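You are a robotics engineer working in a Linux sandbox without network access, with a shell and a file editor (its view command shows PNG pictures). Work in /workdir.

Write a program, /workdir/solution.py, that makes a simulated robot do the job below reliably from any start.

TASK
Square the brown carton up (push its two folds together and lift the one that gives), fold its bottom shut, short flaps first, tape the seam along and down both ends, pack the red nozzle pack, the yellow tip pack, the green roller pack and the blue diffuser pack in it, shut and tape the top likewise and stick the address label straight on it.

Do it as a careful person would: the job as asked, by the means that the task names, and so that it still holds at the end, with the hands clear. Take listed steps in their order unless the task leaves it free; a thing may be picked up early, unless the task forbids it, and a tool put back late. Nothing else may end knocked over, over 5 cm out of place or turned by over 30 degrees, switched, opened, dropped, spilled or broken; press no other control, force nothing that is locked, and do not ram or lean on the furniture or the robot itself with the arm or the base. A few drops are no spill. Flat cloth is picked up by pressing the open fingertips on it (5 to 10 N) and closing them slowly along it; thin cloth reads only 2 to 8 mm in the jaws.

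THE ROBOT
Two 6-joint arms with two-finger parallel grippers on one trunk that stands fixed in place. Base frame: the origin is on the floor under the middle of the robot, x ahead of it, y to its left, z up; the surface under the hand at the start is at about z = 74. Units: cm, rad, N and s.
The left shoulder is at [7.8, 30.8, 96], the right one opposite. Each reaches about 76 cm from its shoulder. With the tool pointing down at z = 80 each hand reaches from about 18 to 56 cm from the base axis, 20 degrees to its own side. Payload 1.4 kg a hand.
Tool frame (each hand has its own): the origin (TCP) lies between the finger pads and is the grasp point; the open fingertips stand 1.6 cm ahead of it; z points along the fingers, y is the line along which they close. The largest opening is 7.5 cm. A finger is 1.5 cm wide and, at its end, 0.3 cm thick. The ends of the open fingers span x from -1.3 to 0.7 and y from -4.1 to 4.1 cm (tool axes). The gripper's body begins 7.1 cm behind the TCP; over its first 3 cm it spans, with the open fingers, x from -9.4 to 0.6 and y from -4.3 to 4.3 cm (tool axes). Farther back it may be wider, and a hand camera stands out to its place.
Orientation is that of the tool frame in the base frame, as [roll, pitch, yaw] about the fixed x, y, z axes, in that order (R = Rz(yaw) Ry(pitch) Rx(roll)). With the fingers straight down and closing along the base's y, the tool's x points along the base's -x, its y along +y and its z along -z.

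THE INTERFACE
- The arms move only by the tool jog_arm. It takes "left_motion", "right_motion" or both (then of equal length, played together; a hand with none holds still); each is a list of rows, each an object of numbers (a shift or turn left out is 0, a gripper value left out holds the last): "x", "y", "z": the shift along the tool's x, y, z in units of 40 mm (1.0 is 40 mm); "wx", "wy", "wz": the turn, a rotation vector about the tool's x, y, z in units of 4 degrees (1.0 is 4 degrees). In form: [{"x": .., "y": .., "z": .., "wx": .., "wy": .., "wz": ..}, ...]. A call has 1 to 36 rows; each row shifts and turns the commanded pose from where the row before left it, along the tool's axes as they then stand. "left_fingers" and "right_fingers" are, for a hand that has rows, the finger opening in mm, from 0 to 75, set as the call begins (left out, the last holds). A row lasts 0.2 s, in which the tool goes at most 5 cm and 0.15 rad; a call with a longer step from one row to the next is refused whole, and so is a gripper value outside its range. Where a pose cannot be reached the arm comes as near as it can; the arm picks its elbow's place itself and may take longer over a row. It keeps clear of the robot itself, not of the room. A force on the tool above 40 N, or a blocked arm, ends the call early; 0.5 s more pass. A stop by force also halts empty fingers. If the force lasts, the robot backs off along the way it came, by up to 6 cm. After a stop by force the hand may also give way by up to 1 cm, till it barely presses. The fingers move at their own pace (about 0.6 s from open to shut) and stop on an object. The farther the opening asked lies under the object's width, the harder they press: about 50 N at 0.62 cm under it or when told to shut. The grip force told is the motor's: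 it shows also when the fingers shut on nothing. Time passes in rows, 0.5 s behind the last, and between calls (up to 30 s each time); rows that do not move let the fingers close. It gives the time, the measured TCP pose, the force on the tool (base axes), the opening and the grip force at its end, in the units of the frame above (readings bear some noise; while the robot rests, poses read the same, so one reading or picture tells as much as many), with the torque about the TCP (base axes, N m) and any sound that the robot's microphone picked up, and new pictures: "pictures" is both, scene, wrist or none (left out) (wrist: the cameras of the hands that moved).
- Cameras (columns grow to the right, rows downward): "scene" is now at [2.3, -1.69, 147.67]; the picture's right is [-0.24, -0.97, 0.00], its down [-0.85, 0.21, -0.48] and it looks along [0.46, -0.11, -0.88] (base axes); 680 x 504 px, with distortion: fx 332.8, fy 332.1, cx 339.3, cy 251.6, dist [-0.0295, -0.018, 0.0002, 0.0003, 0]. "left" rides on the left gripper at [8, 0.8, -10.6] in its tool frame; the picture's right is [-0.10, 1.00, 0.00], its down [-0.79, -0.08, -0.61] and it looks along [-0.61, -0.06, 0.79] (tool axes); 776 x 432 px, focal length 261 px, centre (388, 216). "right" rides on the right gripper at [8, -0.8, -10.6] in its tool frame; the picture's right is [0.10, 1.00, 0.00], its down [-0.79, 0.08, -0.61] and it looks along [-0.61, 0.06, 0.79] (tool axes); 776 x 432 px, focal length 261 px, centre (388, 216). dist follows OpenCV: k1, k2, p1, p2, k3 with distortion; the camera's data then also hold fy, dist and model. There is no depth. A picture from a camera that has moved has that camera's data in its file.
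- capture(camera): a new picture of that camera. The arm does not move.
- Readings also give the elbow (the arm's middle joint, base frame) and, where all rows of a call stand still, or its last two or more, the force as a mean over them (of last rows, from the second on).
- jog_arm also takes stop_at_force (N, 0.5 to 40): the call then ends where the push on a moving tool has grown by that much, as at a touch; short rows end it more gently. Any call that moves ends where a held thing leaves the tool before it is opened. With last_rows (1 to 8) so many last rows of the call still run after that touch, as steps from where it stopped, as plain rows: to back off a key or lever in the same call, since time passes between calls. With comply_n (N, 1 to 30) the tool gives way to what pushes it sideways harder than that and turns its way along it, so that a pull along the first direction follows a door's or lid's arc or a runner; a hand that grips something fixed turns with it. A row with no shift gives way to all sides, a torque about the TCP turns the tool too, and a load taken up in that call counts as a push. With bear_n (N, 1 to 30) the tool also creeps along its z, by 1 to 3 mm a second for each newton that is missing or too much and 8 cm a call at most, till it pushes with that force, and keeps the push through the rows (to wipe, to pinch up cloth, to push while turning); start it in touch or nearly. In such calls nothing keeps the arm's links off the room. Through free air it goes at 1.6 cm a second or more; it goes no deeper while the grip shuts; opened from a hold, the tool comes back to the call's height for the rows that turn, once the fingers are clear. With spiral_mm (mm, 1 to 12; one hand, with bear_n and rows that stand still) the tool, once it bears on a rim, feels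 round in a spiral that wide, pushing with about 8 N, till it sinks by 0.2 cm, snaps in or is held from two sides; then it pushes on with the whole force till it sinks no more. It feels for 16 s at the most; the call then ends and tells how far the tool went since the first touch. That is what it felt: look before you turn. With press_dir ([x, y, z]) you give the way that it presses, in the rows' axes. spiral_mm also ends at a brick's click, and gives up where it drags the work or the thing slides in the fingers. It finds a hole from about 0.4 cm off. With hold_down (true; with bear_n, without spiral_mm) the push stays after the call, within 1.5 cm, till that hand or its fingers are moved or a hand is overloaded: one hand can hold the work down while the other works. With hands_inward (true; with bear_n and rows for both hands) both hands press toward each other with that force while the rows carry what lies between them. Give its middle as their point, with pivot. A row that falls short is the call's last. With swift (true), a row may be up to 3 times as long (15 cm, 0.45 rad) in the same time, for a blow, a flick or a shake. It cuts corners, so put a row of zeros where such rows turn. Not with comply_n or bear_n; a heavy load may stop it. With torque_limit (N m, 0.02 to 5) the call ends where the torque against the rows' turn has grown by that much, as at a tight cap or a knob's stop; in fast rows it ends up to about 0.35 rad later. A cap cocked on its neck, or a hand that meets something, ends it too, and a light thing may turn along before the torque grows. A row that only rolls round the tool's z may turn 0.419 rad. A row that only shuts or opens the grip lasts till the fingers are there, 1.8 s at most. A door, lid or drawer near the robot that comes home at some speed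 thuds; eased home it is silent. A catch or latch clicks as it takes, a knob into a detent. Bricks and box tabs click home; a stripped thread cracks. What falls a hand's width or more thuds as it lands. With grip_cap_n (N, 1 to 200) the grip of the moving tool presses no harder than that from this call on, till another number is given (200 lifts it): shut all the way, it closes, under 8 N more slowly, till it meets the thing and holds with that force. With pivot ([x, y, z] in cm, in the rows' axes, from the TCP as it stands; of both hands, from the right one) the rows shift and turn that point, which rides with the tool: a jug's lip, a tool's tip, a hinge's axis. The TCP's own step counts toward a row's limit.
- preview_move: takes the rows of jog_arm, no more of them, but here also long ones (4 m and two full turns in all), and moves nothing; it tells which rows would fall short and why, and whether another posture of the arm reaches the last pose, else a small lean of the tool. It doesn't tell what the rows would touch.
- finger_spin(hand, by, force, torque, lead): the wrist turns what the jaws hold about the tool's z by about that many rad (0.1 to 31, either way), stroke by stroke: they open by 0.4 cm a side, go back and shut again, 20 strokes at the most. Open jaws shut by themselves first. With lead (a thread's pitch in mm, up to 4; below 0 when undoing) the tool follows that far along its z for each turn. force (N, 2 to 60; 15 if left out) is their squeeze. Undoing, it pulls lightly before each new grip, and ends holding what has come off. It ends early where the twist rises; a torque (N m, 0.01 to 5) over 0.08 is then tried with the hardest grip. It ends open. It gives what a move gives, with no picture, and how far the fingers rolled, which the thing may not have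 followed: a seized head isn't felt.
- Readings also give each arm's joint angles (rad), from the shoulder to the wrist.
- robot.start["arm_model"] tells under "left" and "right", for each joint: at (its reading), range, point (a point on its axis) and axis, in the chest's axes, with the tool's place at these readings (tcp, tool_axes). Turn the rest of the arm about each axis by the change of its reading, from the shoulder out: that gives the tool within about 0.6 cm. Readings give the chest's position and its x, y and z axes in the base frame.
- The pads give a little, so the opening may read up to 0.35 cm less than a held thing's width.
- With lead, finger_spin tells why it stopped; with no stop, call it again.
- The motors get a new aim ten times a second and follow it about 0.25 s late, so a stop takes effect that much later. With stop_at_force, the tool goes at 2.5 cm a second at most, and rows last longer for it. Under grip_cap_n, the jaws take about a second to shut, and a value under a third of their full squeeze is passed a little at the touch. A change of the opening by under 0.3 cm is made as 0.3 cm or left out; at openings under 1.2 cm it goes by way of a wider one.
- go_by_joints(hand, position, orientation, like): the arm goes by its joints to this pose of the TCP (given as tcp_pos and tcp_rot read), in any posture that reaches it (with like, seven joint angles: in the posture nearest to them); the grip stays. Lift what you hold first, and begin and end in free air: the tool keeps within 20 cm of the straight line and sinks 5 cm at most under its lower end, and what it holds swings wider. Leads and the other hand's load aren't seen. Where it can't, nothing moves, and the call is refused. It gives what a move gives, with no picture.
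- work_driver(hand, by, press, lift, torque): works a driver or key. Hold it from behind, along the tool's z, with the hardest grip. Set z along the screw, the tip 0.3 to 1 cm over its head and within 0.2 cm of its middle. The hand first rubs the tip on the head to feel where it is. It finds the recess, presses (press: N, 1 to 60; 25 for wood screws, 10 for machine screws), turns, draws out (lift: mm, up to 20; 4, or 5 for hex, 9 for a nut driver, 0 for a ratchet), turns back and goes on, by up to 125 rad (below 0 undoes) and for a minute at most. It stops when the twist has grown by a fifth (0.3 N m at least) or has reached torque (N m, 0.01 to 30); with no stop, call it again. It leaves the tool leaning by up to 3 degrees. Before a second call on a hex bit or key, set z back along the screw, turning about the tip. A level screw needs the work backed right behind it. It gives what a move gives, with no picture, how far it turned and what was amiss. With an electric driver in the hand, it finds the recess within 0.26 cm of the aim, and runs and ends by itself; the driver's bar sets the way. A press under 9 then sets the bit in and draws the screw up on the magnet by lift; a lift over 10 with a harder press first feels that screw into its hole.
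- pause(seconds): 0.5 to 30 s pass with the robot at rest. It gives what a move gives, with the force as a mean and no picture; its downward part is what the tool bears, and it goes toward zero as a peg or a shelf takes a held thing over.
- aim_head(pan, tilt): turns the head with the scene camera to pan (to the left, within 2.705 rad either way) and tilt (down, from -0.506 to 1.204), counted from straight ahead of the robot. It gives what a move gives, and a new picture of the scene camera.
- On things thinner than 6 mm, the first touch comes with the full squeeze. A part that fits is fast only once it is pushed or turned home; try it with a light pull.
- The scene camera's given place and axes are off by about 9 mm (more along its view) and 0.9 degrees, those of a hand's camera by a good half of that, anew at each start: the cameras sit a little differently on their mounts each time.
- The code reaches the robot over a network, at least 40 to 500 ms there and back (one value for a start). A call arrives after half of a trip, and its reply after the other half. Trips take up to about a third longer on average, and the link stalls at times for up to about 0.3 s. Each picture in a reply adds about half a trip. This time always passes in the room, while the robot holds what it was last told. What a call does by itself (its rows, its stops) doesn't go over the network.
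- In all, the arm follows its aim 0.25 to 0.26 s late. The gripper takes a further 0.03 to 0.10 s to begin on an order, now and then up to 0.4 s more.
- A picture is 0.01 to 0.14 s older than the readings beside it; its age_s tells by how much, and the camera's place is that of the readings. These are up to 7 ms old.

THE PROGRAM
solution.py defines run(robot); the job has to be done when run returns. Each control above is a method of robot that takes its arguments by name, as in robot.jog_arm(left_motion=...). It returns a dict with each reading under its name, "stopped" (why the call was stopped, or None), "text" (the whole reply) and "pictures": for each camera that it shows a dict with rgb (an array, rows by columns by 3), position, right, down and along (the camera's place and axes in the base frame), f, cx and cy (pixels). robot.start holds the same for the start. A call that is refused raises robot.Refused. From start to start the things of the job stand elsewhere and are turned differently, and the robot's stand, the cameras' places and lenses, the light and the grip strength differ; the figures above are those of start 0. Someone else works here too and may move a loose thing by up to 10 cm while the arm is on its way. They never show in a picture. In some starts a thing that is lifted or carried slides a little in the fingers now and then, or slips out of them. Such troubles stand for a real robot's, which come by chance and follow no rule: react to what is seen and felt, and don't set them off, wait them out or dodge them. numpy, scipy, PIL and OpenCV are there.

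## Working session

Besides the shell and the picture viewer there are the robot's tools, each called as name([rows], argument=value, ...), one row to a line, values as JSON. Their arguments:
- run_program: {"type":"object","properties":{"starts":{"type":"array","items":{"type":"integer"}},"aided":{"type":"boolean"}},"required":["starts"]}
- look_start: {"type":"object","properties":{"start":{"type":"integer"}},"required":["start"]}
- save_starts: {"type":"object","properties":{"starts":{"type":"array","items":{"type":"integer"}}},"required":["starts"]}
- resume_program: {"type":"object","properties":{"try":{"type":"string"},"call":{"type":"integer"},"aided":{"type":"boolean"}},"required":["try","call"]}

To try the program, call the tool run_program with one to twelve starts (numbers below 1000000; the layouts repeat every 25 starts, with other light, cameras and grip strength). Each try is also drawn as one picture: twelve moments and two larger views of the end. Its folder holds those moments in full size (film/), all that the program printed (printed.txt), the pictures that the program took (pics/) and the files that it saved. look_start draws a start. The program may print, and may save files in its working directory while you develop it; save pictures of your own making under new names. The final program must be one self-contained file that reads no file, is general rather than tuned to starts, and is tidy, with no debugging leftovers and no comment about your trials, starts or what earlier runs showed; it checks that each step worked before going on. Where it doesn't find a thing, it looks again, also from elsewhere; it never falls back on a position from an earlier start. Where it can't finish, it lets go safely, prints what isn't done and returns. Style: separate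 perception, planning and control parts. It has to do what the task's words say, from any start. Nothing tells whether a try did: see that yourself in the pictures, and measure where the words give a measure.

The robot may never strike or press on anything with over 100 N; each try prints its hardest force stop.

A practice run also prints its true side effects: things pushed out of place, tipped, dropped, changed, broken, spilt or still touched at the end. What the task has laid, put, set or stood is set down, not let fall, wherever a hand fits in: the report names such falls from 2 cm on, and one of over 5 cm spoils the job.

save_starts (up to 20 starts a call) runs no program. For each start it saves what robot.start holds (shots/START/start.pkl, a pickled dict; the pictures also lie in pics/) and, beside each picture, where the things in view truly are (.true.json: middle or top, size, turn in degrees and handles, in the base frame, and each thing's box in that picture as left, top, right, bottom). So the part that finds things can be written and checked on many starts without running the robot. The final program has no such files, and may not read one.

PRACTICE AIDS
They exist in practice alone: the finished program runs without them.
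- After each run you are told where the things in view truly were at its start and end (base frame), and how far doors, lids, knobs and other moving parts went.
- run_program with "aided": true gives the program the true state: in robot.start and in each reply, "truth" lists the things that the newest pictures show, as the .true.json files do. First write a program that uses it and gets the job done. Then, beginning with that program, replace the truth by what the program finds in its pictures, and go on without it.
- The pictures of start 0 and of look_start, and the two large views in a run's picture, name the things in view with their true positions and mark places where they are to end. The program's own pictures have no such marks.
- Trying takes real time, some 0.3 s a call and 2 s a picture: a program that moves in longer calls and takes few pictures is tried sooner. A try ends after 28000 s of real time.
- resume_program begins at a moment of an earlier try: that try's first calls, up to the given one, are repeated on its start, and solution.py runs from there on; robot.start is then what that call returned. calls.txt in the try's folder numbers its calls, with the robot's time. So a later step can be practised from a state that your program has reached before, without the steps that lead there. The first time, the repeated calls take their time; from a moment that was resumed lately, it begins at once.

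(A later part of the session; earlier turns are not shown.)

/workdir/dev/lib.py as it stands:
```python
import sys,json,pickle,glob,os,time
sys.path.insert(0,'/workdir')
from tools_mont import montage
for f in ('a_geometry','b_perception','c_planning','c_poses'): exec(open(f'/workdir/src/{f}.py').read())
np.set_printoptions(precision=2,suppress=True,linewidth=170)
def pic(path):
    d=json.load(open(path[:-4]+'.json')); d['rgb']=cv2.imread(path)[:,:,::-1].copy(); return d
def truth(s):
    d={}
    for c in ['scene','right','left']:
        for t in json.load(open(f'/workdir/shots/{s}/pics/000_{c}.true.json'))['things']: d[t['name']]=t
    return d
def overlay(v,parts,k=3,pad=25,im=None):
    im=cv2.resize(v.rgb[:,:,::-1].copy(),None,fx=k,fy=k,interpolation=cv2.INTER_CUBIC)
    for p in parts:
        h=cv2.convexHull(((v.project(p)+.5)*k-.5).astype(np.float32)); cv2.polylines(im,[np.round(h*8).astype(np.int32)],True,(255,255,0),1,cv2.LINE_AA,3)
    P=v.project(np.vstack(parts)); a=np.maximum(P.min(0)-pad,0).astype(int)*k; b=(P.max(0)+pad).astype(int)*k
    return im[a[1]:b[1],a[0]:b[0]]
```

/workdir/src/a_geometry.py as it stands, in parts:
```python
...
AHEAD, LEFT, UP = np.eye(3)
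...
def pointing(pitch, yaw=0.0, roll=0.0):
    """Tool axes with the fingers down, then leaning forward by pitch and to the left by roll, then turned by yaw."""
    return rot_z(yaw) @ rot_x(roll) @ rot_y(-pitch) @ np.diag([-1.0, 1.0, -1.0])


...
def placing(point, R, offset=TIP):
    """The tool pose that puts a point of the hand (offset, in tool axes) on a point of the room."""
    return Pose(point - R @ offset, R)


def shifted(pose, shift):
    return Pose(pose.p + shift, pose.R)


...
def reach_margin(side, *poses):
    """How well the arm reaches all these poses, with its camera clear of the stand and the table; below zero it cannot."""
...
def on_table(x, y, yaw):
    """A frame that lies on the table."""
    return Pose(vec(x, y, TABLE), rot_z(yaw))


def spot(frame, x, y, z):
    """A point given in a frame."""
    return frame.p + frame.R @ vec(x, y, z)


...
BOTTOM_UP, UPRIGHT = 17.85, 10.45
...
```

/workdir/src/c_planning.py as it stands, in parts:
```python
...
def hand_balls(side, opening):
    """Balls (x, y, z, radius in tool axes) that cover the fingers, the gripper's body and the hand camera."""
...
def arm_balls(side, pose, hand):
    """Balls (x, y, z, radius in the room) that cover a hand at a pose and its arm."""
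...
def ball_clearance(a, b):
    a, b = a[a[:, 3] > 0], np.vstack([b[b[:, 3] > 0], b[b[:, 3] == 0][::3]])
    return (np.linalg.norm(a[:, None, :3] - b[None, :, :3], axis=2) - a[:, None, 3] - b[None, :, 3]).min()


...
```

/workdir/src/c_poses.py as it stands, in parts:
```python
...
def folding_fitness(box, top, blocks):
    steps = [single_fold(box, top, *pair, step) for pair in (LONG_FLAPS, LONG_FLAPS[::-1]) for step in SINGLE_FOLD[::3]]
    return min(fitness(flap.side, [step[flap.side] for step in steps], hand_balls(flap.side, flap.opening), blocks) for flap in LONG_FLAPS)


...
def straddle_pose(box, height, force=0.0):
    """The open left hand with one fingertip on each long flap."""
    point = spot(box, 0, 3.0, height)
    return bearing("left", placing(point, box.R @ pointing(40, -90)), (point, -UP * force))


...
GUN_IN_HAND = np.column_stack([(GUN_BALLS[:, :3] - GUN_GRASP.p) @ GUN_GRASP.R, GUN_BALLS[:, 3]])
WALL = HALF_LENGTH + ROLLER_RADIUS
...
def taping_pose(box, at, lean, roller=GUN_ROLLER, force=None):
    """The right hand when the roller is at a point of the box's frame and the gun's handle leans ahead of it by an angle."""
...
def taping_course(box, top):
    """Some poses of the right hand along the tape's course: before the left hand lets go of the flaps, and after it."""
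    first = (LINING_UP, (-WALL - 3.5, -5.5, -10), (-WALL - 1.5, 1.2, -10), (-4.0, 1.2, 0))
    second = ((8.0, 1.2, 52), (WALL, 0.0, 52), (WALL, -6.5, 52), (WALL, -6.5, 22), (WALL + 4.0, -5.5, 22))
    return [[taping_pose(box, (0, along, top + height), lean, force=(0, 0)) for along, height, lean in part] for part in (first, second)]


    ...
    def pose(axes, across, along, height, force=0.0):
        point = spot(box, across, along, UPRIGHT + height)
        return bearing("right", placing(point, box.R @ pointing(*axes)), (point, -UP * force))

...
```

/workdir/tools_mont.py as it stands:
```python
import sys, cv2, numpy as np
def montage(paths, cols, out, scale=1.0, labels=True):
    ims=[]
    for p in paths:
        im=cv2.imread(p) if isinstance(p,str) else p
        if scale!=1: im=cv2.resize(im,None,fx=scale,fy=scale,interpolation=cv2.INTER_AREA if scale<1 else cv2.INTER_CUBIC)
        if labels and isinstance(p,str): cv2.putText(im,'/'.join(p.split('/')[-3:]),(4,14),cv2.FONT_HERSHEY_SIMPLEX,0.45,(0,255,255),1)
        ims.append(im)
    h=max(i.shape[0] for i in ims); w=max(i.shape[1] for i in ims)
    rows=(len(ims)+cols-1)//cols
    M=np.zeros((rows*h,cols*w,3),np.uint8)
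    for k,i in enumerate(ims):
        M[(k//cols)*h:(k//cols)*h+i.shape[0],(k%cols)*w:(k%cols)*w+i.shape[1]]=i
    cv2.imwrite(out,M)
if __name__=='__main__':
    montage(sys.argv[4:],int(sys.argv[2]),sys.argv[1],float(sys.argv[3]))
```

```bash
cd /workdir/dev && grep -n "def straddle_pose" -B1 -A10 ../src/c_poses.py; grep -n "def folding_fitness" -A14 ../src/c_poses.py; cat > t_place.py <<'EOF'
from lib import *
gun_hand = np.vstack([hand_balls("right", 2.6), GUN_IN_HAND])
top=BOTTOM_UP if sys.argv[1]=='b' else UPRIGHT
for yaw in (58,64,70,76):
  print('yaw',yaw)
  for x in (38,42,46,50):
    row=''
    for y in (-6,-9,-12,-15,-18):
        box=on_table(x,y,yaw)
        first,second=taping_course(box,top)
        second=second+[taping_pose(box,(0,WALL+1.5,top+2),52,force=(0,0))]
        rm=reach_margin('right',*first,*second)
        lm=reach_margin("left", straddle_pose(box, top + 9.0), straddle_pose(box, top, 20))
        gun_arm=np.vstack([arm_balls('right',p,gun_hand) for p in second])
        best=None
        for along in (0,-2,-4,-6):
            for pitch in (30,40,50):
                for az in range(-115,-30,15):
                    p=placing(spot(box,0.5,along,top),pointing(pitch,az,0))
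                    if reach_margin('left',p,shifted(p,UP*3))<0.05: continue
                    c=ball_clearance(arm_balls('left',p,hand_balls('left',0.0)),gun_arm)
                    if best is None or c>best[0]: best=(c,along,pitch,az)
        row+=' | %5.2f %5.2f %5.2f '%(rm,lm,folding_fitness(box,top,[]))+('%4.1f %2d %d %4d'%best if best else '      -        ')
    print(x,row)
EOF
python3 t_place.py b; python3 t_place.py t
```

```text
300-
301:def straddle_pose(box, height, force=0.0):
302-    """The open left hand with one fingertip on each long flap."""
303-    point = spot(box, 0, 3.0, height)
304-    return bearing("left", placing(point, box.R @ pointing(40, -90)), (point, -UP * force))
305-
306-
307-# --- The packs ---
308-
309-# Where a pack goes in the box: the hand's place across and along, its lean and pitch, and how far off its middle the pack is held.
310-Slot = namedtuple("Slot", "across along lean pitch overhang")
311-SLOTS = {"red": Slot(-2.7, -1.8, -7, 12, 2.4), "yellow": Slot(3.6, -6.0, 12, 34, -1.2),
273:def folding_fitness(box, top, blocks):
274-    steps = [single_fold(box, top, *pair, step) for pair in (LONG_FLAPS, LONG_FLAPS[::-1]) for step in SINGLE_FOLD[::3]]
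275-    return min(fitness(flap.side, [step[flap.side] for step in steps], hand_balls(flap.side, flap.opening), blocks) for flap in LONG_FLAPS)
276-
277-
278-def spreading_way(box, top, side, pitch, lean):
279-    """A shut hand's poses from above the open box to the inside of a long flap, and bending that outward."""
280-    def at(out, along, above, force=0.0):
281-        tip = spot(box, INWARD[side] * out, -INWARD[side] * along, top + above)
282-        return bearing(side, placing(tip, box.R @ rot_y(-lean) @ pointing(pitch, 90 * INWARD[side])), (tip, box.R @ AHEAD * INWARD[side] * force))
283-    return [at(4.0, 4.0, 11.0), at(4.0, 4.0, 5.2), at(6.0, 1.5, 5.2), at(7.2, 0.0, 5.2, 2.0), at(9.0, 0.0, 5.0, 5.5)]
284-
285-
286-def plan_spreading(box, top, blocks):
287-    """Both hands' ways for bending the long flaps outward, or None."""
yaw 58
38  |  0.47  0.51  0.15  5.0 -6 50 -100 |  0.41  0.50  0.15  4.9 -6 50 -100 |  0.34  0.48  0.15  4.8 -6 50 -100 |  0.28  0.35  0.15  3.2 -6 50  -85 |  0.20  0.17  0.15  3.1 -6 50  -85
42  |  0.40  0.68  0.15  4.0 -6 50 -100 |  0.37  0.55  0.15  3.2 -6 50  -85 |  0.32  0.39  0.15  3.1 -6 50  -85 |  0.25  0.22  0.15  1.7 -6 50  -70 |  0.16  0.04  0.15  0.0 -4 50  -70
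46  |  0.13  0.54  0.12  2.2 -6 50  -85 |  0.11  0.39  0.14  1.3 -4 50  -85 |  0.06  0.23  0.15  1.1 -4 50  -85 |  0.00  0.06  0.15 -0.1 -4 50  -70 | -0.08 -0.11  0.15 -1.8 -2 50  -70
50  | -0.14  0.34 -0.08  0.0 -4 50  -70 | -0.17  0.20  0.02 -0.1 -4 50  -70 | -0.21  0.05  0.08 -1.8 -2 50  -70 | -0.27 -0.11  0.09 -3.1  0 50  -70 | -0.35 -0.28  0.09 -4.6  0 50  -55
yaw 64
38  |  0.40  0.47  0.15  5.3 -6 50 -100 |  0.34  0.45  0.15  5.2 -6 50 -100 |  0.26  0.43  0.15  5.1 -6 50 -100 |  0.19  0.29  0.15  3.5 -6 50  -85 |  0.13  0.10  0.15  3.4 -6 50  -85
42  |  0.21  0.62  0.15  5.0 -6 50 -100 |  0.18  0.51  0.15  3.5 -6 50  -85 |  0.12  0.34  0.15  3.4 -6 50  -85 |  0.05  0.16  0.15  2.1 -6 50  -70 | -0.06 -0.02  0.15  2.0 -6 50  -70
46  | -0.06  0.50  0.11  3.5 -6 50  -85 | -0.09  0.35  0.12  2.1 -6 50  -70 | -0.14  0.18  0.13  2.0 -6 50  -70 | -0.21  0.01  0.13  0.2 -4 50  -70 | -0.31 -0.17  0.13 -1.4 -4 50  -55
50  | -0.35  0.31 -0.10  1.5 -6 50  -70 | -0.38  0.17 -0.04  0.3 -4 50  -70 | -0.42  0.01  0.05 -1.4 -2 50  -70 | -0.49 -0.15  0.06 -3.0  0 50  -70 | -0.58 -0.33  0.06 -3.9  0 50  -55
yaw 70
38  |  0.28  0.43  0.15  5.4 -6 50 -100 |  0.24  0.41  0.15  5.3 -6 50 -100 |  0.17  0.39  0.15  5.1 -6 50 -100 |  0.07  0.21  0.15  3.8 -6 50  -85 | -0.07  0.01  0.15  3.6 -6 50  -85
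42  |  0.01  0.57  0.15  5.1 -6 50 -100 | -0.02  0.44  0.15  3.8 -6 50  -85 | -0.09  0.27  0.15  3.6 -6 50  -85 | -0.18  0.09  0.15  2.3 -6 50  -70 | -0.31 -0.10  0.15  2.2 -6 50  -70
46  | -0.27  0.45  0.08  3.7 -6 50  -85 | -0.31  0.29  0.10  2.5 -6 50  -70 | -0.36  0.12  0.11  2.3 -6 50  -70 | -0.45 -0.05  0.11  0.7 -6 50  -55 | -0.57 -0.23  0.11 -0.7 -4 50  -55
50  | -0.56  0.27 -0.12  2.5 -6 50  -70 | -0.59  0.12 -0.13  0.5 -4 50  -70 | -0.65 -0.04  0.01 -0.9 -4 50  -55 | -0.73 -0.21  0.02 -2.3 -2 50  -55 | -0.83 -0.39  0.03 -3.7  0 50  -55
yaw 76
38  |  0.08  0.40  0.15  5.5 -6 50 -100 |  0.03  0.37  0.15  5.4 -6 50 -100 | -0.05  0.31  0.15  5.3 -6 50 -100 | -0.18  0.11  0.15  4.0 -6 50  -85 | -0.35 -0.08  0.15  4.1 -6 50  -85
42  | -0.20  0.52  0.13  5.2 -6 50 -100 | -0.25  0.37  0.14  4.0 -6 50  -85 | -0.33  0.19  0.14  3.9 -6 50  -85 | -0.44  0.00  0.14  3.9 -6 50  -85 | -0.60 -0.19  0.14  2.6 -6 50  -70
46  | -0.49  0.39  0.05  3.9 -6 50  -85 | -0.53  0.22  0.07  2.6 -6 50  -70 | -0.61  0.05  0.08  2.5 -6 50  -70 | -0.72 -0.13  0.09  1.3 -6 50  -55 | -0.86 -0.32  0.09 -0.4 -4 50  -55
50  | -0.79  0.21 -0.14  2.6 -6 50  -70 | -0.83  0.06 -0.16  1.4 -6 50  -55 | -0.90 -0.11 -0.03 -0.4 -4 50  -55 | -1.00 -0.29 -0.02 -1.2 -2 50  -70 | -1.13 -0.47 -0.01 -3.5  0 50  -55
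yaw 58
38  |  0.23  0.07  0.15  6.2 -6 50 -115 |  0.22  0.09  0.15  6.3 -6 50 -115 |  0.21  0.11  0.15  4.7 -6 40 -100 |  0.12  0.12  0.15  4.6 -6 50 -100 |  0.01  0.14  0.15  3.0 -6 50  -85
42  |  0.28  0.38  0.15  4.6 -6 50 -100 |  0.26  0.40  0.15  4.5 -6 50 -100 |  0.22  0.42  0.15  4.3 -6 50 -100 |  0.11  0.44  0.15  2.8 -6 50  -85 | -0.00  0.34  0.15  1.3 -6 50  -70
46  |  0.28  0.70  0.15  2.5 -4 50 -100 |  0.22  0.69  0.15  2.6 -6 50  -85 |  0.18  0.54  0.15  2.8 -6 50  -85 |  0.13  0.36  0.15  0.8 -6 50  -70 |  0.02  0.18  0.15 -0.5 -4 50  -70
50  |  0.12  0.66  0.15  1.1 -4 50  -85 |  0.10  0.51  0.15  0.9 -4 50  -85 |  0.06  0.34  0.15 -0.4 -4 50  -70 |  0.01  0.17  0.15 -0.6 -4 50  -70 | -0.07 -0.01  0.15 -2.3 -2 50  -70
yaw 64
38  |  0.23 -0.00  0.15  6.5 -6 50 -115 |  0.21  0.01  0.15  6.4 -6 50 -115 |  0.09  0.03  0.15  5.0 -6 40 -100 | -0.01  0.04  0.15  4.8 -6 50 -100 | -0.11  0.06  0.15  3.2 -6 50  -85
42  |  0.22  0.30  0.15  4.9 -6 50 -100 |  0.18  0.32  0.15  4.7 -6 50 -100 |  0.08  0.34  0.15  4.5 -6 50 -100 | -0.03  0.36  0.15  3.0 -6 50  -85 | -0.14  0.27  0.15  2.8 -6 50  -85
46  |  0.19  0.62  0.15  3.3 -6 50  -85 |  0.15  0.64  0.15  3.1 -6 50  -85 |  0.10  0.49  0.15  2.9 -6 50  -85 | -0.01  0.31  0.15  1.7 -6 50  -70 | -0.11  0.12  0.15 -0.2 -4 50  -70
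50  | -0.09  0.63  0.15  1.2 -4 50  -85 | -0.11  0.47  0.15  1.3 -6 50  -70 | -0.15  0.30  0.15 -0.0 -4 50  -70 | -0.22  0.13  0.15 -0.2 -4 50  -70 | -0.31 -0.05  0.15 -2.1 -2 50  -70
yaw 70
38  |  0.18 -0.07  0.15  6.5 -6 50 -115 |  0.07 -0.06  0.15  6.3 -6 50 -115 | -0.04 -0.04  0.15  5.0 -6 50 -100 | -0.14 -0.02  0.15  4.8 -6 50 -100 | -0.20 -0.00  0.15  4.6 -6 50 -100
42  |  0.15  0.24  0.15  4.9 -6 50 -100 |  0.05  0.26  0.15  4.7 -6 50 -100 | -0.06  0.28  0.15  4.6 -6 50 -100 | -0.16  0.30  0.15  3.2 -6 50  -85 | -0.21  0.19  0.15  3.1 -6 50  -85
46  |  0.00  0.56  0.15  3.6 -6 40  -85 | -0.03  0.58  0.15  3.3 -6 50  -85 | -0.08  0.43  0.15  3.1 -6 50  -85 | -0.17  0.24  0.15  1.8 -6 50  -70 | -0.29  0.05  0.15  0.6 -6 50  -55
50  | -0.31  0.59  0.15  2.2 -6 50  -70 | -0.33  0.42  0.15  2.0 -6 50  -70 | -0.38  0.25  0.15  1.9 -6 50  -70 | -0.46  0.07  0.15 -0.2 -4 50  -70 | -0.57 -0.12  0.15 -1.9 -2 50  -70
yaw 76
38  |  0.04 -0.13  0.15  6.3 -6 50 -115 | -0.07 -0.12  0.15  6.1 -6 50 -115 | -0.17 -0.10  0.15  5.0 -6 50 -100 | -0.20 -0.08  0.15  4.9 -6 50 -100 | -0.42 -0.06  0.15  5.0 -6 50 -100
42  |  0.03  0.18  0.15  5.0 -6 50 -100 | -0.08  0.20  0.15  4.8 -6 50 -100 | -0.18  0.23  0.15  4.7 -6 50 -100 | -0.21  0.25  0.15  3.6 -6 50  -85 | -0.63  0.10  0.15  3.7 -6 50  -85
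46  | -0.22  0.51  0.15  3.7 -6 40  -85 | -0.26  0.53  0.15  3.6 -6 50  -85 | -0.33  0.35  0.15  3.5 -6 50  -85 | -0.44  0.16  0.15  2.1 -6 50  -70 | -0.58 -0.04  0.15  0.8 -6 50  -55
50  | -0.53  0.53  0.15  3.5 -6 50  -85 | -0.57  0.36  0.15  2.2 -6 50  -70 | -0.64  0.18  0.15  2.1 -6 50  -70 | -0.73 -0.01  0.15  0.8 -6 50  -55 | -0.87 -0.20  0.15 -0.8 -4 50  -55
```

```bash
cd /workdir/dev && cat > t_place.py <<'EOF'
from lib import *
top=BOTTOM_UP if sys.argv[1]=='b' else UPRIGHT
def gun_balls(pose): return np.column_stack([pose.p+GUN_IN_HAND[:,:3]@pose.R.T,GUN_IN_HAND[:,3]])
for yaw in (55,61,67):
  print('yaw',yaw)
  for x in (38,41,44,47,50):
    row=''
    for y in (-6,-9,-12,-15,-18):
        box=on_table(x,y,yaw)
        first,second=taping_course(box,top)
        second=second+[taping_pose(box,(0,WALL+1.5,top+2),52,force=(0,0))]
        rm=reach_margin('right',*first,*second)
        if rm<0: row+=' |'+' '*27; continue
        arm=np.vstack([arm_balls('right',p,hand_balls('right',2.6)) for p in second])
        gun=np.vstack([gun_balls(taping_pose(box,(0,a,top+h),l)) for a,h,l in ((8,1.2,52),(WALL+1.5,2,52),(WALL,-5,52),(WALL,-5,20))])
        best=None
        for along in (0,-2,-4,-6):
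            for pitch in (30,40,50,60):
                for az in range(-120,-30,10):
                    p=placing(spot(box,0.3,along,top),pointing(pitch,az,0))
                    if reach_margin('left',p,shifted(p,UP*3))<0.05: continue
                    L=arm_balls('left',p,hand_balls('left',0.0))
                    c,g=ball_clearance(L,arm),ball_clearance(gun,L)
                    s=min(c-5.5,g-1.5,1)+0.1*along-0.01*pitch
                    if best is None or s>best[0]: best=(s,c,g,along,pitch,az)
        row+=' | %4.2f '%(rm)+('%4.1f %4.1f %2d %d %4d  '%best[1:] if best else '      -               ')
    print(x,row)
EOF
python3 t_place.py b; python3 t_place.py t; grep -h "table" ../runs/107_*/trace.txt | grep leaflet | cut -c1-60
```

```text
yaw 55
38  | 0.51  6.6  2.3  0 60 -110   | 0.44  7.2  3.2  0 60 -120   | 0.38  6.5  2.5  0 50 -120   | 0.31  8.4  3.2  0 60 -120   | 0.25  8.3  2.3  0 60 -110  
41  | 0.51  5.7  2.3  0 60 -110   | 0.45  6.2  2.3  0 60 -110   | 0.39  6.8  2.3  0 60 -110   | 0.32  7.3  2.3  0 60 -110   | 0.24  7.7  2.3  0 60 -110  
44  | 0.36  4.1  2.3  0 60 -110   | 0.34  5.3  2.3  0 60 -110   | 0.29  6.0  2.3  0 60 -110   | 0.23  6.1  2.5 -2 60 -100   | 0.14  5.8  2.4 -4 60  -90  
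47  | 0.16  3.2  1.2  0 60 -100   | 0.14  4.1  1.2  0 60 -100   | 0.09  5.1  1.2  0 60 -100   | 0.04  5.6  1.2  0 60 -100   |                           
50  |                            |                            |                            |                            |                           
yaw 61
38  | 0.44  7.1  2.9  0 50 -120   | 0.37  7.6  2.9  0 50 -120   | 0.31  7.9  2.9  0 50 -120   | 0.23 10.0  3.8  0 60 -120   | 0.16  9.8  2.8  0 60 -110  
41  | 0.37  7.0  3.8  0 60 -120   | 0.34  7.9  3.8  0 60 -120   | 0.29  8.5  2.8  0 60 -110   | 0.21  8.9  2.8  0 60 -110   | 0.11  9.3  2.8  0 60 -110  
44  | 0.17  6.7  2.8  0 60 -110   | 0.14  7.2  2.8  0 60 -110   | 0.09  7.9  2.8  0 60 -110   | 0.03  7.8  3.2 -2 60 -100   |                           
47  |                            |                            |                            |                            |                           
50  |                            |                            |                            |                            |                           
yaw 67
38  | 0.37  7.2  2.5  0 40 -120   | 0.29  7.3  2.5  0 40 -120   | 0.21  9.3  3.2  0 50 -120   | 0.15  9.6  2.6  0 50 -110   | 0.05  9.9  2.6  0 50 -110  
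41  | 0.18  7.9  2.6  0 50 -110   | 0.14  8.5  2.6  0 50 -110   | 0.09  8.7  2.6  0 50 -110   | 0.00 10.5  3.4  0 60 -110   |                           
44  |                            |                            |                            |                            |                           
47  |                            |                            |                            |                            |                           
50  |                            |                            |                            |                            |                           
yaw 55
38  | 0.23  6.8  3.2  0 60 -120   | 0.22  7.5  2.5  0 50 -120   | 0.21  7.7  2.5  0 50 -120   | 0.19  7.9  2.5  0 50 -120   | 0.08  9.2  3.2  0 60 -120  
41  | 0.25  7.0  2.3  0 60 -110   | 0.24  6.8  3.2  0 60 -120   | 0.23  7.3  3.2  0 60 -120   | 0.18  7.7  3.2  0 60 -120   | 0.06  7.6  2.3  0 60 -110  
44  | 0.33  5.8  2.3  0 60 -110   | 0.28  6.0  2.3  0 60 -110   | 0.23  6.3  2.3  0 60 -110   | 0.19  6.7  2.3  0 60 -110   | 0.07  7.0  2.3  0 60 -110  
47  | 0.32  4.3  1.2  0 60 -100   | 0.26  4.9  2.3  0 60 -110   | 0.21  5.3  2.3  0 60 -110   | 0.16  5.4  2.5 -2 60 -100   | 0.10  5.8  1.2  0 60 -100  
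50  | 0.22  2.8  0.0  0 60  -90   | 0.20  3.5  1.2  0 60 -100   | 0.16  4.4  1.2  0 60 -100   | 0.11  5.0  1.2  0 60 -100   | 0.04  4.4  0.0  0 60  -90  
yaw 61
38  | 0.23  8.6  2.9  0 50 -120   | 0.22  8.8  2.9  0 50 -120   | 0.17  9.1  2.9  0 50 -120   | 0.05  9.1  2.9  0 50 -120   |                           
41  | 0.25  7.3  2.9  0 50 -120   | 0.23  7.6  2.9  0 50 -120   | 0.15  7.6  2.9  0 50 -120   | 0.04  9.2  3.8  0 60 -120   |                           
44  | 0.25  7.5  2.8  0 60 -110   | 0.20  7.8  2.8  0 60 -110   | 0.16  8.1  2.8  0 60 -110   | 0.04  8.3  2.8  0 60 -110   |                           
47  | 0.23  6.2  2.8  0 60 -110   | 0.18  6.9  2.8  0 60 -110   | 0.14  7.3  2.8  0 60 -110   | 0.07  7.2  3.2 -2 60 -100   |                           
50  | 0.02  5.1  1.9  0 60 -100   |                            |                            |                            |                           
yaw 67
38  | 0.23  8.6  2.5  0 40 -120   | 0.14  8.8  2.5  0 40 -120   | 0.03  8.9  2.5  0 40 -120   |                            |                           
41  | 0.19  7.4  2.5  0 40 -120   | 0.13  7.6  2.5  0 40 -120   | 0.01  9.0  3.2  0 50 -120   |                            |                           
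44  | 0.17  7.1  3.2  0 50 -120   | 0.13  8.4  2.6  0 50 -110   | 0.02  8.4  2.6  0 50 -110   |                            |                           
47  | 0.03  6.9  2.6  0 50 -110   | 0.01  8.7  3.4  0 60 -110   |                            |                            |                           
50  |                            |                            |                            |                            |                           
    table 32.799997329711914 34.79999542236328 leaflet [arra
    table 32.999996185302734 39.79998016357422 leaflet [arra
    table 28.19999885559082 44.59999084472656 leaflet [array
    table 28.0 34.79999542236328 leaflet [array([ 89.9, -35.
    table 23.19999885559082 44.599998474121094 leaflet [arra
    table 28.200002670288086 34.59999084472656 leaflet [arra
```

```bash
cd /workdir && awk '/STEP 3/{p=1} /TROUBLE/{if(p){print; exit}} p' runs/107_start12/trace.txt | sed 's/<tape$//; s/move<go<//' | grep -v "travel\|settle" | cut -c1-185 | tail -75
```

```text
#104 295 move<fold_flap<fold_long_flaps<fold L[53.1 5.4 98.2] F[-4 2 -3] g0.0 R[40.4 -17.6 90.1] F[0 0 -1] g0.0 | C=[45.1 -5.3 86.6],-37,t90 | bB=15 | lB=92
#105 295 picture<scene<find<see_carton PIC
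    find_carton  [50.5  0.8 53.8 88.9 88.9 17.4 -1.2] misfit 0.06 seen 0.78
#107 305 picture<scene<find<see_carton PIC
    find_carton  [50.5  0.9 53.5 89.3 89.3 15.7 -1. ] misfit 0.03 seen 0.95
#108 309 move<squeeze_along<shift_box<fold_long_flaps L[54.7 8.3 86.6] F[3 4 -1] g0.0 R[45.6 -6.6 87.3] F[-5 -4 0] g0.0
#109 311 move<squeeze_along<shift_box<fold_long_flaps L[51.5 1.7 86.7] F[7 4 0] g0.0 R[42.5 -13.5 87. ] F[-2 -4 -1] g0.0 | C=[42.1 -11.9 86.6],-36,t88
#110 313 move<squeeze_along<shift_box<fold_long_flaps L[52.9 4.1 86.5] F[-5 1 0] g0.0 R[40.6 -16.1 86.7] F[-1 1 -2] g0.0
#111 313 picture<scene<find<see_carton PIC
    find_carton  [47.2 -5.7 54.5 86.2 86.1 15.5 -1.3] misfit 0.03 seen 0.95
#114 321 picture<scene<find<see_carton PIC
    find_carton  [47.4 -5.7 54.7 90.  89.5 62.7  0.1] misfit 0.07 seen 0.84
#115 325 move<fold_flap<fold_long_flaps<fold L[51.7 2.6 89.7] F[6 3 -1] g0.0 R[43.9 -11.3 98.2] F[-10 -7 -2] g7.4 | C=[42.9 -12.5 86.9],-31,t91 | fB=26
#116 327 move<fold_flap<fold_long_flaps<fold L[51.1 2.2 89.5] F[-3 4 0] g0.0 R[47. -8. 97.7] F[3 -1 4] g7.4 | C=[43. -13.2 86.6],-32,t90 | fB=60 | th=91
#117 329 move<fold_flap<fold_long_flaps<fold L[50.9 1.8 89.7] F[1 2 0] g0.0 R[46.6 -7.8 97.1] F[7 3 6] g7.4 | C=[42. -13.4 86.6],-34,t90 | fB=66
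#118 330 move<fold_flap<fold_long_flaps<fold L[51. 1.9 89.8] F[2 0 -1] g0.0 R[46.1 -8. 95.1] F[5 2 5] g7.4 | C=[41.4 -13.7 86.6],-34,t90 | fB=83 | fT=4
#119 332 move<fold_flap<fold_long_flaps<fold L[52. 2.9 89.6] F[0 0 0] g0.0 R[45.3 -8.7 94. ] F[3 1 13] g7.4 | C=[40.8 -14. 86.6],-34,t90 | fB=90
#120 339 pause<fold_flap<fold_long_flaps<fold
#121 343 move<fold_flap<fold_long_flaps<fold L[53.7 5. 89.9] F[-1 0 0] g0.0 R[39.6 -16.3 99.3] F[2 1 2] g0.0 | C=[41.5 -14.3 86.6],-32,t90 | fB=53
#122 343 picture<scene<find<see_carton PIC
    find_carton  [46.6 -7.7 58.2 90.3 89.8 54.6 -0.2] misfit 0.04 seen 0.88
=== STEP 4 taping its bottom at call 122
--- attempt tape at call 122
#126 358 picture<scene<reach_for_gun<tow_gun PIC
#127 360 move<tow_gun<take_gun<tape R[51.5 -57.5 77.6] F[0 -1 -1] g6.0
#128 362 move<grip<tow_gun<take_gun R[51.6 -58. 77.6] F[-1 1 0] g2.2 | gun=[65.1 -56.9 77. ],-6,t1
#129 367 move<tow_gun<take_gun<tape R[39.6 -67.7 77.3] F[-2 4 -2] g2.2 | gun=[51.3 -57.9 77.1],30,t3
#130 368 move<tow_gun<take_gun<tape R[39.7 -67.8 77.5] F[-1 1 1] g2.2
#131 369 move<grip<tow_gun<take_gun R[39.7 -67.8 77.5] F[-1 0 0] g5.0 | gun=[51.3 -58. 76.9],29,t0
#132 371 move<tow_gun<take_gun<tape R[39.6 -67.6 82. ] F[2 -3 -1] g5.0
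#134 374 picture<scene<find<see_gun PIC
    find_gun  [ 51.2 -57.8  29.2] misfit 0.03 seen 0.96
#137 380 picture<scene<reach_for_gun<take_gun PIC
#138 382 move<take_gun<tape R[47.1 -62.3 76.6] F[0 -2 2] g6.0
#139 384 move<grip<take_gun<tape R[47.4 -62.6 76.6] F[1 -2 1] g2.2 | gun=[50.6 -56.9 77. ],33,t2
#140 387 move<take_gun<tape R[47.4 -62.3 84.1] F[1 -1 -5] g2.2 | gun=[50.6 -56.7 84.3],33,t2
#141 387 picture<scene<find<see_carton PIC
    find_carton  [46.4 -7.6 57.8 85.4 88.1 60.7 60.1] misfit 0.06 seen 0.95
#144 398 tape R[65.1 -18.5 110.2] F[-2 0 -5] g2.2
#145 398 picture<scene<tape PIC
    find_roller  [ 0.6 -0.5 -1.9 -1.5] misfit 0.07 seen 0.75
#148 406 picture<scene<find<see_carton PIC
    find_carton  [46.3 -7.6 57.4 90.  90.4  3.8 58.2] misfit 0.03 seen 0.70
#149 408 move<hold_flaps<tape L[43. -5.3 97.3] F[4 -5 1] g7.5
#150 411 move<hold_flaps<tape L[41.7 -5.2 94.3] F[0 -1 4] g7.5 | C=[41.7 -13.9 86.6],-33,t90 | fB=65
#151 413 move<hold_flaps<tape L[41.7 -4.9 92.8] F[-1 -1 12] g7.5 | fB=90
#152 415 move<hold_flaps<tape L[41.6 -5. 92.6] F[-2 2 17] g7.5
#153 417 move<grip<hold_flaps<tape L[41.2 -5.6 92.6] F[-2 0 15] g4.1 | fT=-0
#154 417 picture<scene<see_shut_box<tape PIC
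    find_carton  [46.3 -7.2 57.7] misfit 0.01 seen 0.58
#155 419 tape_first_end<tape R[64.3 -17.6 106.1] F[10 -1 -2] g2.2 | gun=[65.5 -19.2 99.7],155,t89
#156 420 tape_first_end<tape R[64.1 -17.3 106.2] F[4 -1 -3] g2.2
#157 423 tape_first_end<tape R[61.8 -15.8 106.1] F[-3 -2 -6] g2.2 | gun=[63. -17.7 99.9],156,t89
#158 425 tape_first_end<tape R[61.1 -15.4 106.5] F[14 -5 -3] g2.2 | gun=[62.6 -17.4 100.2],153,t89
#159 426 tape_first_end<tape R[61. -15.4 107.6] F[13 -4 -3] g2.2 | gun=[62.5 -17.3 101.3],153,t89
#160 428 tape_first_end<tape R[61. -15.4 109. ] F[3 -3 -6] g2.2 | gun=[62.5 -17.3 102.8],153,t89
#161 429 tape_first_end<tape R[60.9 -15.4 110.6] F[-3 -3 -8] g2.2 | gun=[62.4 -17.3 104.3],152,t90
#162 432 tape_first_end<tape R[61.6 -15.8 111. ] F[-5 -1 -6] g2.2 | gun=[62.8 -17.2 104.7],153,t89
#163 434 tape_first_end<tape R[61.8 -17.3 106.6] F[0 1 -3] g2.2 | gun=[63. -18.6 100.3],152,t90
#164 435 tape_first_end<tape R[61.8 -17.3 106.4] F[-6 1 -6] g2.2
#165 438 tape_first_end<tape R[60.1 -16.5 106.3] F[0 -3 -5] g2.2 | gun=[61.7 -18.4 100.2],149,t90
#166 439 tape_first_end<tape R[60.1 -16.5 106.3] F[4 -3 -5] g2.2
#167 440 tape_first_end<tape R[60.2 -16.5 107.7] F[4 -4 -5] g2.2 | gun=[61.7 -18.4 101.5],150,t90
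#168 442 tape_first_end<tape R[60.2 -16.4 109. ] F[-3 -2 -7] g2.2 | gun=[61.8 -18.3 102.8],151,t90
#169 443 tape_first_end<tape R[60.2 -16.4 110.6] F[2 -3 -6] g2.2 | gun=[61.8 -18.3 104.4],151,t90
#170 446 tape_first_end<tape R[61.1 -16.9 110.7] F[-4 0 -6] g2.2 | gun=[62.4 -18.3 104.4],152,t90
#171 448 tape_first_end<tape R[63.1 -15.7 106.9] F[0 0 -4] g2.2 | gun=[64.4 -17.3 100.6],152,t90
#172 449 tape_first_end<tape R[63.1 -15.4 106.7] F[-3 0 -4] g2.2
#173 452 tape_first_end<tape R[61.5 -14.5 105.8] F[7 -5 -2] g2.2 | gun=[63. -16.5 99.5],153,t89
#174 453 tape_first_end<tape R[61.5 -14.5 105.8] F[7 -3 -3] g2.2
#175 454 tape_first_end<tape R[61.5 -14.5 107.1] F[3 -4 -6] g2.2 | gun=[63. -16.5 100.7],155,t89
#176 456 tape_first_end<tape R[61.5 -14.2 108.3] F[2 -4 -6] g2.2 | gun=[63.1 -16.2 102. ],154,t89
#177 457 tape_first_end<tape R[61.5 -14.2 109.8] F[4 -4 -5] g2.2 | gun=[63. -16.2 103.4],153,t89
#178 460 tape_first_end<tape R[62.1 -14.8 110.1] F[-10 0 -8] g2.2 | gun=[63.3 -16.2 103.8],156,t89
TROUBLE the tape does not stick to the far end @ tape_first_end < tape
```

```bash
cd /workdir && awk '/STEP 3/{p=1} /^#104 /{exit} p' runs/107_start12/trace.txt | sed 's/move<//' | grep -v "travel\|settle" | cut -c1-205; sed -n 408,501p src/e_job.py; sed -n 236,272p src/c_poses.py
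```

```text
=== STEP 3 folding its bottom shut at call 63
--- attempt fold_short_flaps at call 63
#66 180 picture<scene<find<see_carton PIC
    find_carton  [46.2 -1.9 -1.4  2.9 -3.2  4.5 -1.2] misfit 0.01 seen 0.97
#67 185 true_up<fold_short_flaps<fold L[38.5 6.5 96.4] F[0 2 0] g7.5 R[48.6 -11.4 95.9] F[2 -1 1] g7.5 | C=[35.6 -4.5 86.9],-97,t90 | lB=7 | th=109
#68 188 true_up<fold_short_flaps<fold L[33.4 12.4 95.9] F[2 -2 0] g7.5 R[53.2 -17.6 96.4] F[-4 0 0] g7.5 | C=[35.8 -3.8 86.6],-95,t90 | lB=2 | th=99
#69 188 picture<scene<find<see_carton PIC
    find_carton  [44.  -4.4 -4.5 -4.8 89.5  4.8 10. ] misfit 0.03 seen 0.96
#72 199 picture<scene<find<see_carton PIC
    find_carton  [43.9 -4.6 -5.8 -2.7 89.9  4.3  8.1] misfit 0.01 seen 0.94
#73 203 tuck_short_flaps<fold_short_flaps<fold L[44. 5.2 98.2] F[0 4 2] g0.0 R[42.7 -14. 98.3] F[0 -3 1] g0.0 | rB=23 | lB=30 | th=91
#74 204 tuck_short_flaps<fold_short_flaps<fold L[44. 3.4 96.8] F[-3 5 0] g0.0 R[42.8 -12.8 97.1] F[2 -3 3] g0.0 | rB=42 | lB=49
#75 206 tuck_short_flaps<fold_short_flaps<fold L[44.1 2.3 94.7] F[-1 3 1] g0.0 R[43. -12. 95.5] F[-2 -4 2] g0.0 | rB=61 | lB=70
#76 208 tuck_short_flaps<fold_short_flaps<fold L[44.3 2.2 91.9] F[-2 0 2] g0.0 R[43.2 -11.6 93.6] F[-1 -3 6] g0.0 | rB=88 | lB=99
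#77 210 tuck_short_flaps<fold_short_flaps<fold L[44.2 2.9 88.9] F[-3 0 1] g0.0 R[43.2 -10.9 91.4] F[4 2 4] g0.0 | rB=116 | lB=129
#78 211 tuck_short_flaps<fold_short_flaps<fold L[44.3 4.8 87.1] F[-6 1 1] g0.0 R[42.9 -11.9 88.5] F[0 4 1] g0.0 | rB=146 | lB=155
#79 213 tuck_short_flaps<fold_short_flaps<fold L[44.2 5.2 86.8] F[-3 -1 1] g0.0 R[42.8 -13.2 87.4] F[-4 1 3] g0.0 | rB=161 | lB=160
#83 232 pause<tuck_short_flaps<fold_short_flaps<fold
#84 237 tuck_short_flaps<fold_short_flaps<fold L[44.6 10.7 99.4] F[-4 2 -3] g0.0 R[42.4 -19.4 99.6] F[-2 0 -1] g0.0 | rB=98 | lB=90
#85 237 picture<scene<find<see_carton PIC
    find_carton  [44.  -4.6 -5.1 90.3 90.2  2.  -0.9] misfit 0.01 seen 0.93
--- attempt fold_long_flaps at call 85
#88 249 picture<scene<find<see_carton PIC
    find_carton  [44.  -4.6 -4.9 90.  90.   2.6  0.1] misfit 0.02 seen 0.96
#89 252 squeeze_along<shift_box<fold_long_flaps L[45. 7.7 87.1] F[1 4 0] g0.0 R[41.7 -16.2 87. ] F[-2 -5 1] g0.0
#90 257 squeeze_along<shift_box<fold_long_flaps L[37. 0.5 87.3] F[-4 4 -2] g0.0 R[56.1 -13.2 86.6] F[-3 0 0] g0.0 | C=[42.6 -13.5 86.8],-33,t84
#91 259 squeeze_along<shift_box<fold_long_flaps L[33.8 2.2 86.8] F[2 -2 -2] g0.0 R[59.3 -14.9 86.5] F[-7 2 -1] g0.0 | C=[42.7 -13.2 86.6],-32,t90
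#92 259 picture<scene<find<see_carton PIC
    find_carton  [47.1 -6.6 58.2 91.  90.9  0.9  1.2] misfit 0.02 seen 0.95
#96 271 picture<scene<find<see_carton PIC
    find_carton  [47.2 -6.7 58.7 90.5 90.3  1.3 -1.6] misfit 0.02 seen 0.94
#97 276 fold_flap<fold_long_flaps<fold L[49.9 -0.1 97.9] F[-2 7 2] g0.0 R[42. -14.9 90.3] F[-4 -5 0] g7.4 | C=[42.8 -13.4 86.6],-29,t89 | bB=22 | th=87
#98 277 fold_flap<fold_long_flaps<fold L[46. -5.2 96.4] F[0 0 2] g0.0 R[42.9 -13.9 91.6] F[-1 -2 -1] g7.4 | C=[43.6 -12.2 86.6],-28,t90 | bB=16
#99 279 fold_flap<fold_long_flaps<fold L[45.6 -3.2 93.3] F[0 0 1] g0.0 R[42.8 -14. 91.5] F[-3 0 0] g7.4
#100 280 fold_flap<fold_long_flaps<fold L[45.3 -2. 90.7] F[2 -2 1] g0.0 R[42.3 -14.6 90.8] F[-2 0 -1] g7.4
#101 282 fold_flap<fold_long_flaps<fold L[46. -1. 89.] F[-2 1 9] g0.0 R[41.8 -15.1 90.1] F[-1 1 0] g7.4 | C=[44.1 -10.6 87.6],-29,t94 | lB=104 | bB=20
#102 284 fold_flap<fold_long_flaps<fold L[45.1 -2.5 89. ] F[-3 1 6] g0.0 R[42.2 -14.7 90.7] F[0 0 -1] g7.4 | C=[43.8 -11. 87. ],-29,t91
#103 291 pause<fold_flap<fold_long_flaps<fold
        self.roll_squeezed((11.5 - BOTTOM_UP / 2, HALF_WIDTH), BOTTOM_UP - 11.5, standing_form(UPRIGHT), "open")

    # --- The flaps ---

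    def taping_place(self, top):
        return expect(plan_taping_place(self.station, top, self.bench.fixtures(), self.bench.table), "there is no room to tape in")

    def fold(self, top):
        self.attempt(self.fold_short_flaps, top)
        self.unfolded = list(LONG_FLAPS)
        self.attempt(self.fold_long_flaps, top)

    def fold_short_flaps(self, top):
        """Tucks both short flaps in at once; one that stays behind is folded on its own."""
        folded = [False, False]
        for turn in range(4):
            self.true_up() if top == BOTTOM_UP and not any(folded) else self.shift_box(self.station, 4.0, 12.0)
            if turn or top == UPRIGHT:
                self.spread_long_flaps(top)
            if any(folded):
                self.fold_flap(top, *SHORT_FLAPS[::-1 if folded[0] else 1])
            felt = self.tuck_short_flaps(top)
            seen = self.see_carton(standing_form(top, len(SHORT_FLAPS)))[:2]
            folded = (felt > 118.0) & (seen > 55.0)
            if all(folded):
                return
        raise Trouble("the short flaps do not stay down")

    def spread_long_flaps(self, top):
        """Bends the long flaps a little outward, since one that leans inward catches the short flaps."""
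        ways = expect(plan_spreading(self.bench.carton, top, self.bench.blocks("carton")), "the long flaps cannot be spread")
        self.approach({side: way[0] for side, way in ways.items()})
        self.arms.move({side: way[1:] for side, way in ways.items()})
        self.arms.pause(3.0)
        self.arms.move({side: way[-3::-1] for side, way in ways.items()}, step=1.6)

    def tuck_short_flaps(self, top):
        """Leads a fingertip along the arc of each short flap, a little ahead of the angle that is felt and the harder the more
        the flap lags, and holds it there till the crease has set. Returns the angles that were reached."""
        arms, box = self.arms, self.bench.carton

        def hands(angles, efforts=0.0, back=0.0):
            return {flap.side: tucking_pose(box, top, flap, angle, effort, back) for flap, angle, effort in zip(SHORT_FLAPS, np.broadcast_to(angles, 2), np.broadcast_to(efforts, 2))}

        def felt():
            return np.array([flap_angle(box, top, flap, arms.point(flap.side)) for flap in SHORT_FLAPS])

        self.approach(hands(0, back=FLAP_STAND_OFF))
        angles, efforts, along = np.full(2, 15.0), np.ones(2), box.R @ LEFT
        arms.move(together([hands(0, back=3.0), hands(0, 0.6), hands(angles, efforts)]), step=0.9)
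        box = shifted(box, along * np.mean([(arms.point(side) - spot(pose, *TIP)) @ along for side, pose in hands(angles).items()]))
        for _ in range(14):
            efforts = np.clip(efforts * np.where(felt() < angles - 11.0, 1.25, 0.8), 1.0, 3.1)
            angles = np.minimum(np.clip(felt(), 8.0, felt().min() + 20.0) + 21.0, TUCKED)
            arms.move(hands(angles, efforts), step=0.8)
            if felt().min() > 0.8 * TUCKED:
                arms.move(hands(TUCKED, 1.0), step=0.8)
                arms.settle(hands(TUCKED))
                arms.pause(15.0)
                break
        reached = felt()
        away = [hands(np.minimum(reached, angle)) for angle in np.arange(TUCKED - 18.0, 25.0, -20.0)]
        arms.move(together(away + [hands(np.minimum(reached, 15.0), back=FLAP_STAND_OFF)]), step=1.6, turn=5.0)
        return reached

    def fold_long_flaps(self, top):
        while self.unfolded:
            self.shift_box(self.taping_place(top), 3.5, 11.0)
            self.fold_flap(top, *LONG_FLAPS[::1 if len(self.unfolded) == 2 else -1])
            self.unfolded.pop(0)
            self.see_carton(standing_form(top, len(FLAPS) - len(self.unfolded)))

    def fold_flap(self, top, flap, opposite):
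        """Folds one flap flat, pushing the harder the more the fingertip lags, while the other hand braces the box."""
        arms, push, slid = self.arms, 0.0, 0.0
        hands = functools.partial(single_fold, self.bench.carton, top, flap, opposite)
        self.approach(hands(SINGLE_FOLD[0]), {each.side: each.opening for each in (flap, opposite)})
        arms.move(together([hands(step) for step in SINGLE_FOLD[1:3]]), step=0.9)
        for step in SINGLE_FOLD[3:]:
            for _ in range(4):
                arms.move(hands(step, push, slid), step=0.9)
                (inside, above), (braced, _) = (from_hinge(self.bench.carton, top, each, arms.point(each.side)) for each in (flap, opposite))
                slid = float(np.clip(-0.5 - braced, -2.5, 2.5))
                lag = step[0] + slid - inside
                push = float(np.clip(push + 1.4 * lag / flap.force, -0.3, 1.0))
                if lag < 1.1:
                    break
            push *= 0.6
        folded = inside - slid > 3.4 and above < 1.8
        if folded:
            arms.pause(6.0)
        arms.move(together([hands((*step[:3], 0.0, 0.0), 0.0, slid) for step in SINGLE_FOLD[-2::-1]]), step=1.6, turn=5.0, fingers=dict.fromkeys(SIDES, 0.0))
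        expect(folded, "a flap does not fold")

    axes = pointing(pitch, azimuth_of(-flap.out), -INWARD[flap.side] * flap.lean * lean)
    return bearing(flap.side, placing(tip, box.R @ axes), (tip, -flap.force * (inward * box.R @ flap.out + down * UP)))


def tucking_pose(box, top, flap, angle, effort=0.0, back=0.0):
    """The fingertip on a short flap that stands at an angle, or that far back from it."""
    radius, way = np.interp(angle, (90, 130), (5.9, 6.2)), np.interp(angle, (35, 75, 90, 140), (28, 66, 88, 140))
    pitch = np.interp(angle, (0, 15, 35, 60, 90, 130, TUCKED), (9, 14, 21, 34, 38, 24, 20))
    return flap_pose(box, top, flap, radius * sin(angle) - back, radius * cos(angle) + 0.25 * back, pitch,
                     min(effort, 1.5) * cos(way), effort * sin(way), np.interp(angle, (30, 70), (1, 0)))


def single_fold(box, top, flap, opposite, step, push=0.0, slid=0.0):
    """Both hands' poses at a step of folding one flap, with a further push and the box slid that far, while the other hand
    braces the wall under the opposite flap."""
    inside, above, pitch, inward, down = step
    return {flap.side: flap_pose(box, top, flap, inside + slid, above, pitch, inward + push, down),
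            opposite.side: flap_pose(box, top, opposite, -0.8 if inward else -3.8, -2.2, BRACING_PITCH[opposite.side], inward + push, 0.0,
                                     1.4 if opposite.lean > 30 else 1.0)}


def from_hinge(box, top, flap, tip):
    """How far inside and above a flap's hinge a fingertip is."""
    return vec(flap.half - (tip - box.p) @ box.R @ flap.out, tip[2] - TABLE - top - flap.rise)


def flap_angle(box, top, flap, tip):
    """The angle of a flap on which a fingertip lies; zero if that has slid down to the hinge."""
    inside, above = from_hinge(box, top, flap, tip)
    return math.degrees(math.atan2(inside, above)) if math.hypot(inside, above) > 3.0 else 0.0


def tucking_fitness(box, top, blocks):
    return min(fitness(flap.side, [tucking_pose(box, top, flap, 0, 0.0, FLAP_STAND_OFF)] + [tucking_pose(box, top, flap, angle, 1.0) for angle in (0, 45, 90, 130)],
                       hand_balls(flap.side, 0.0), blocks) for flap in SHORT_FLAPS)
```

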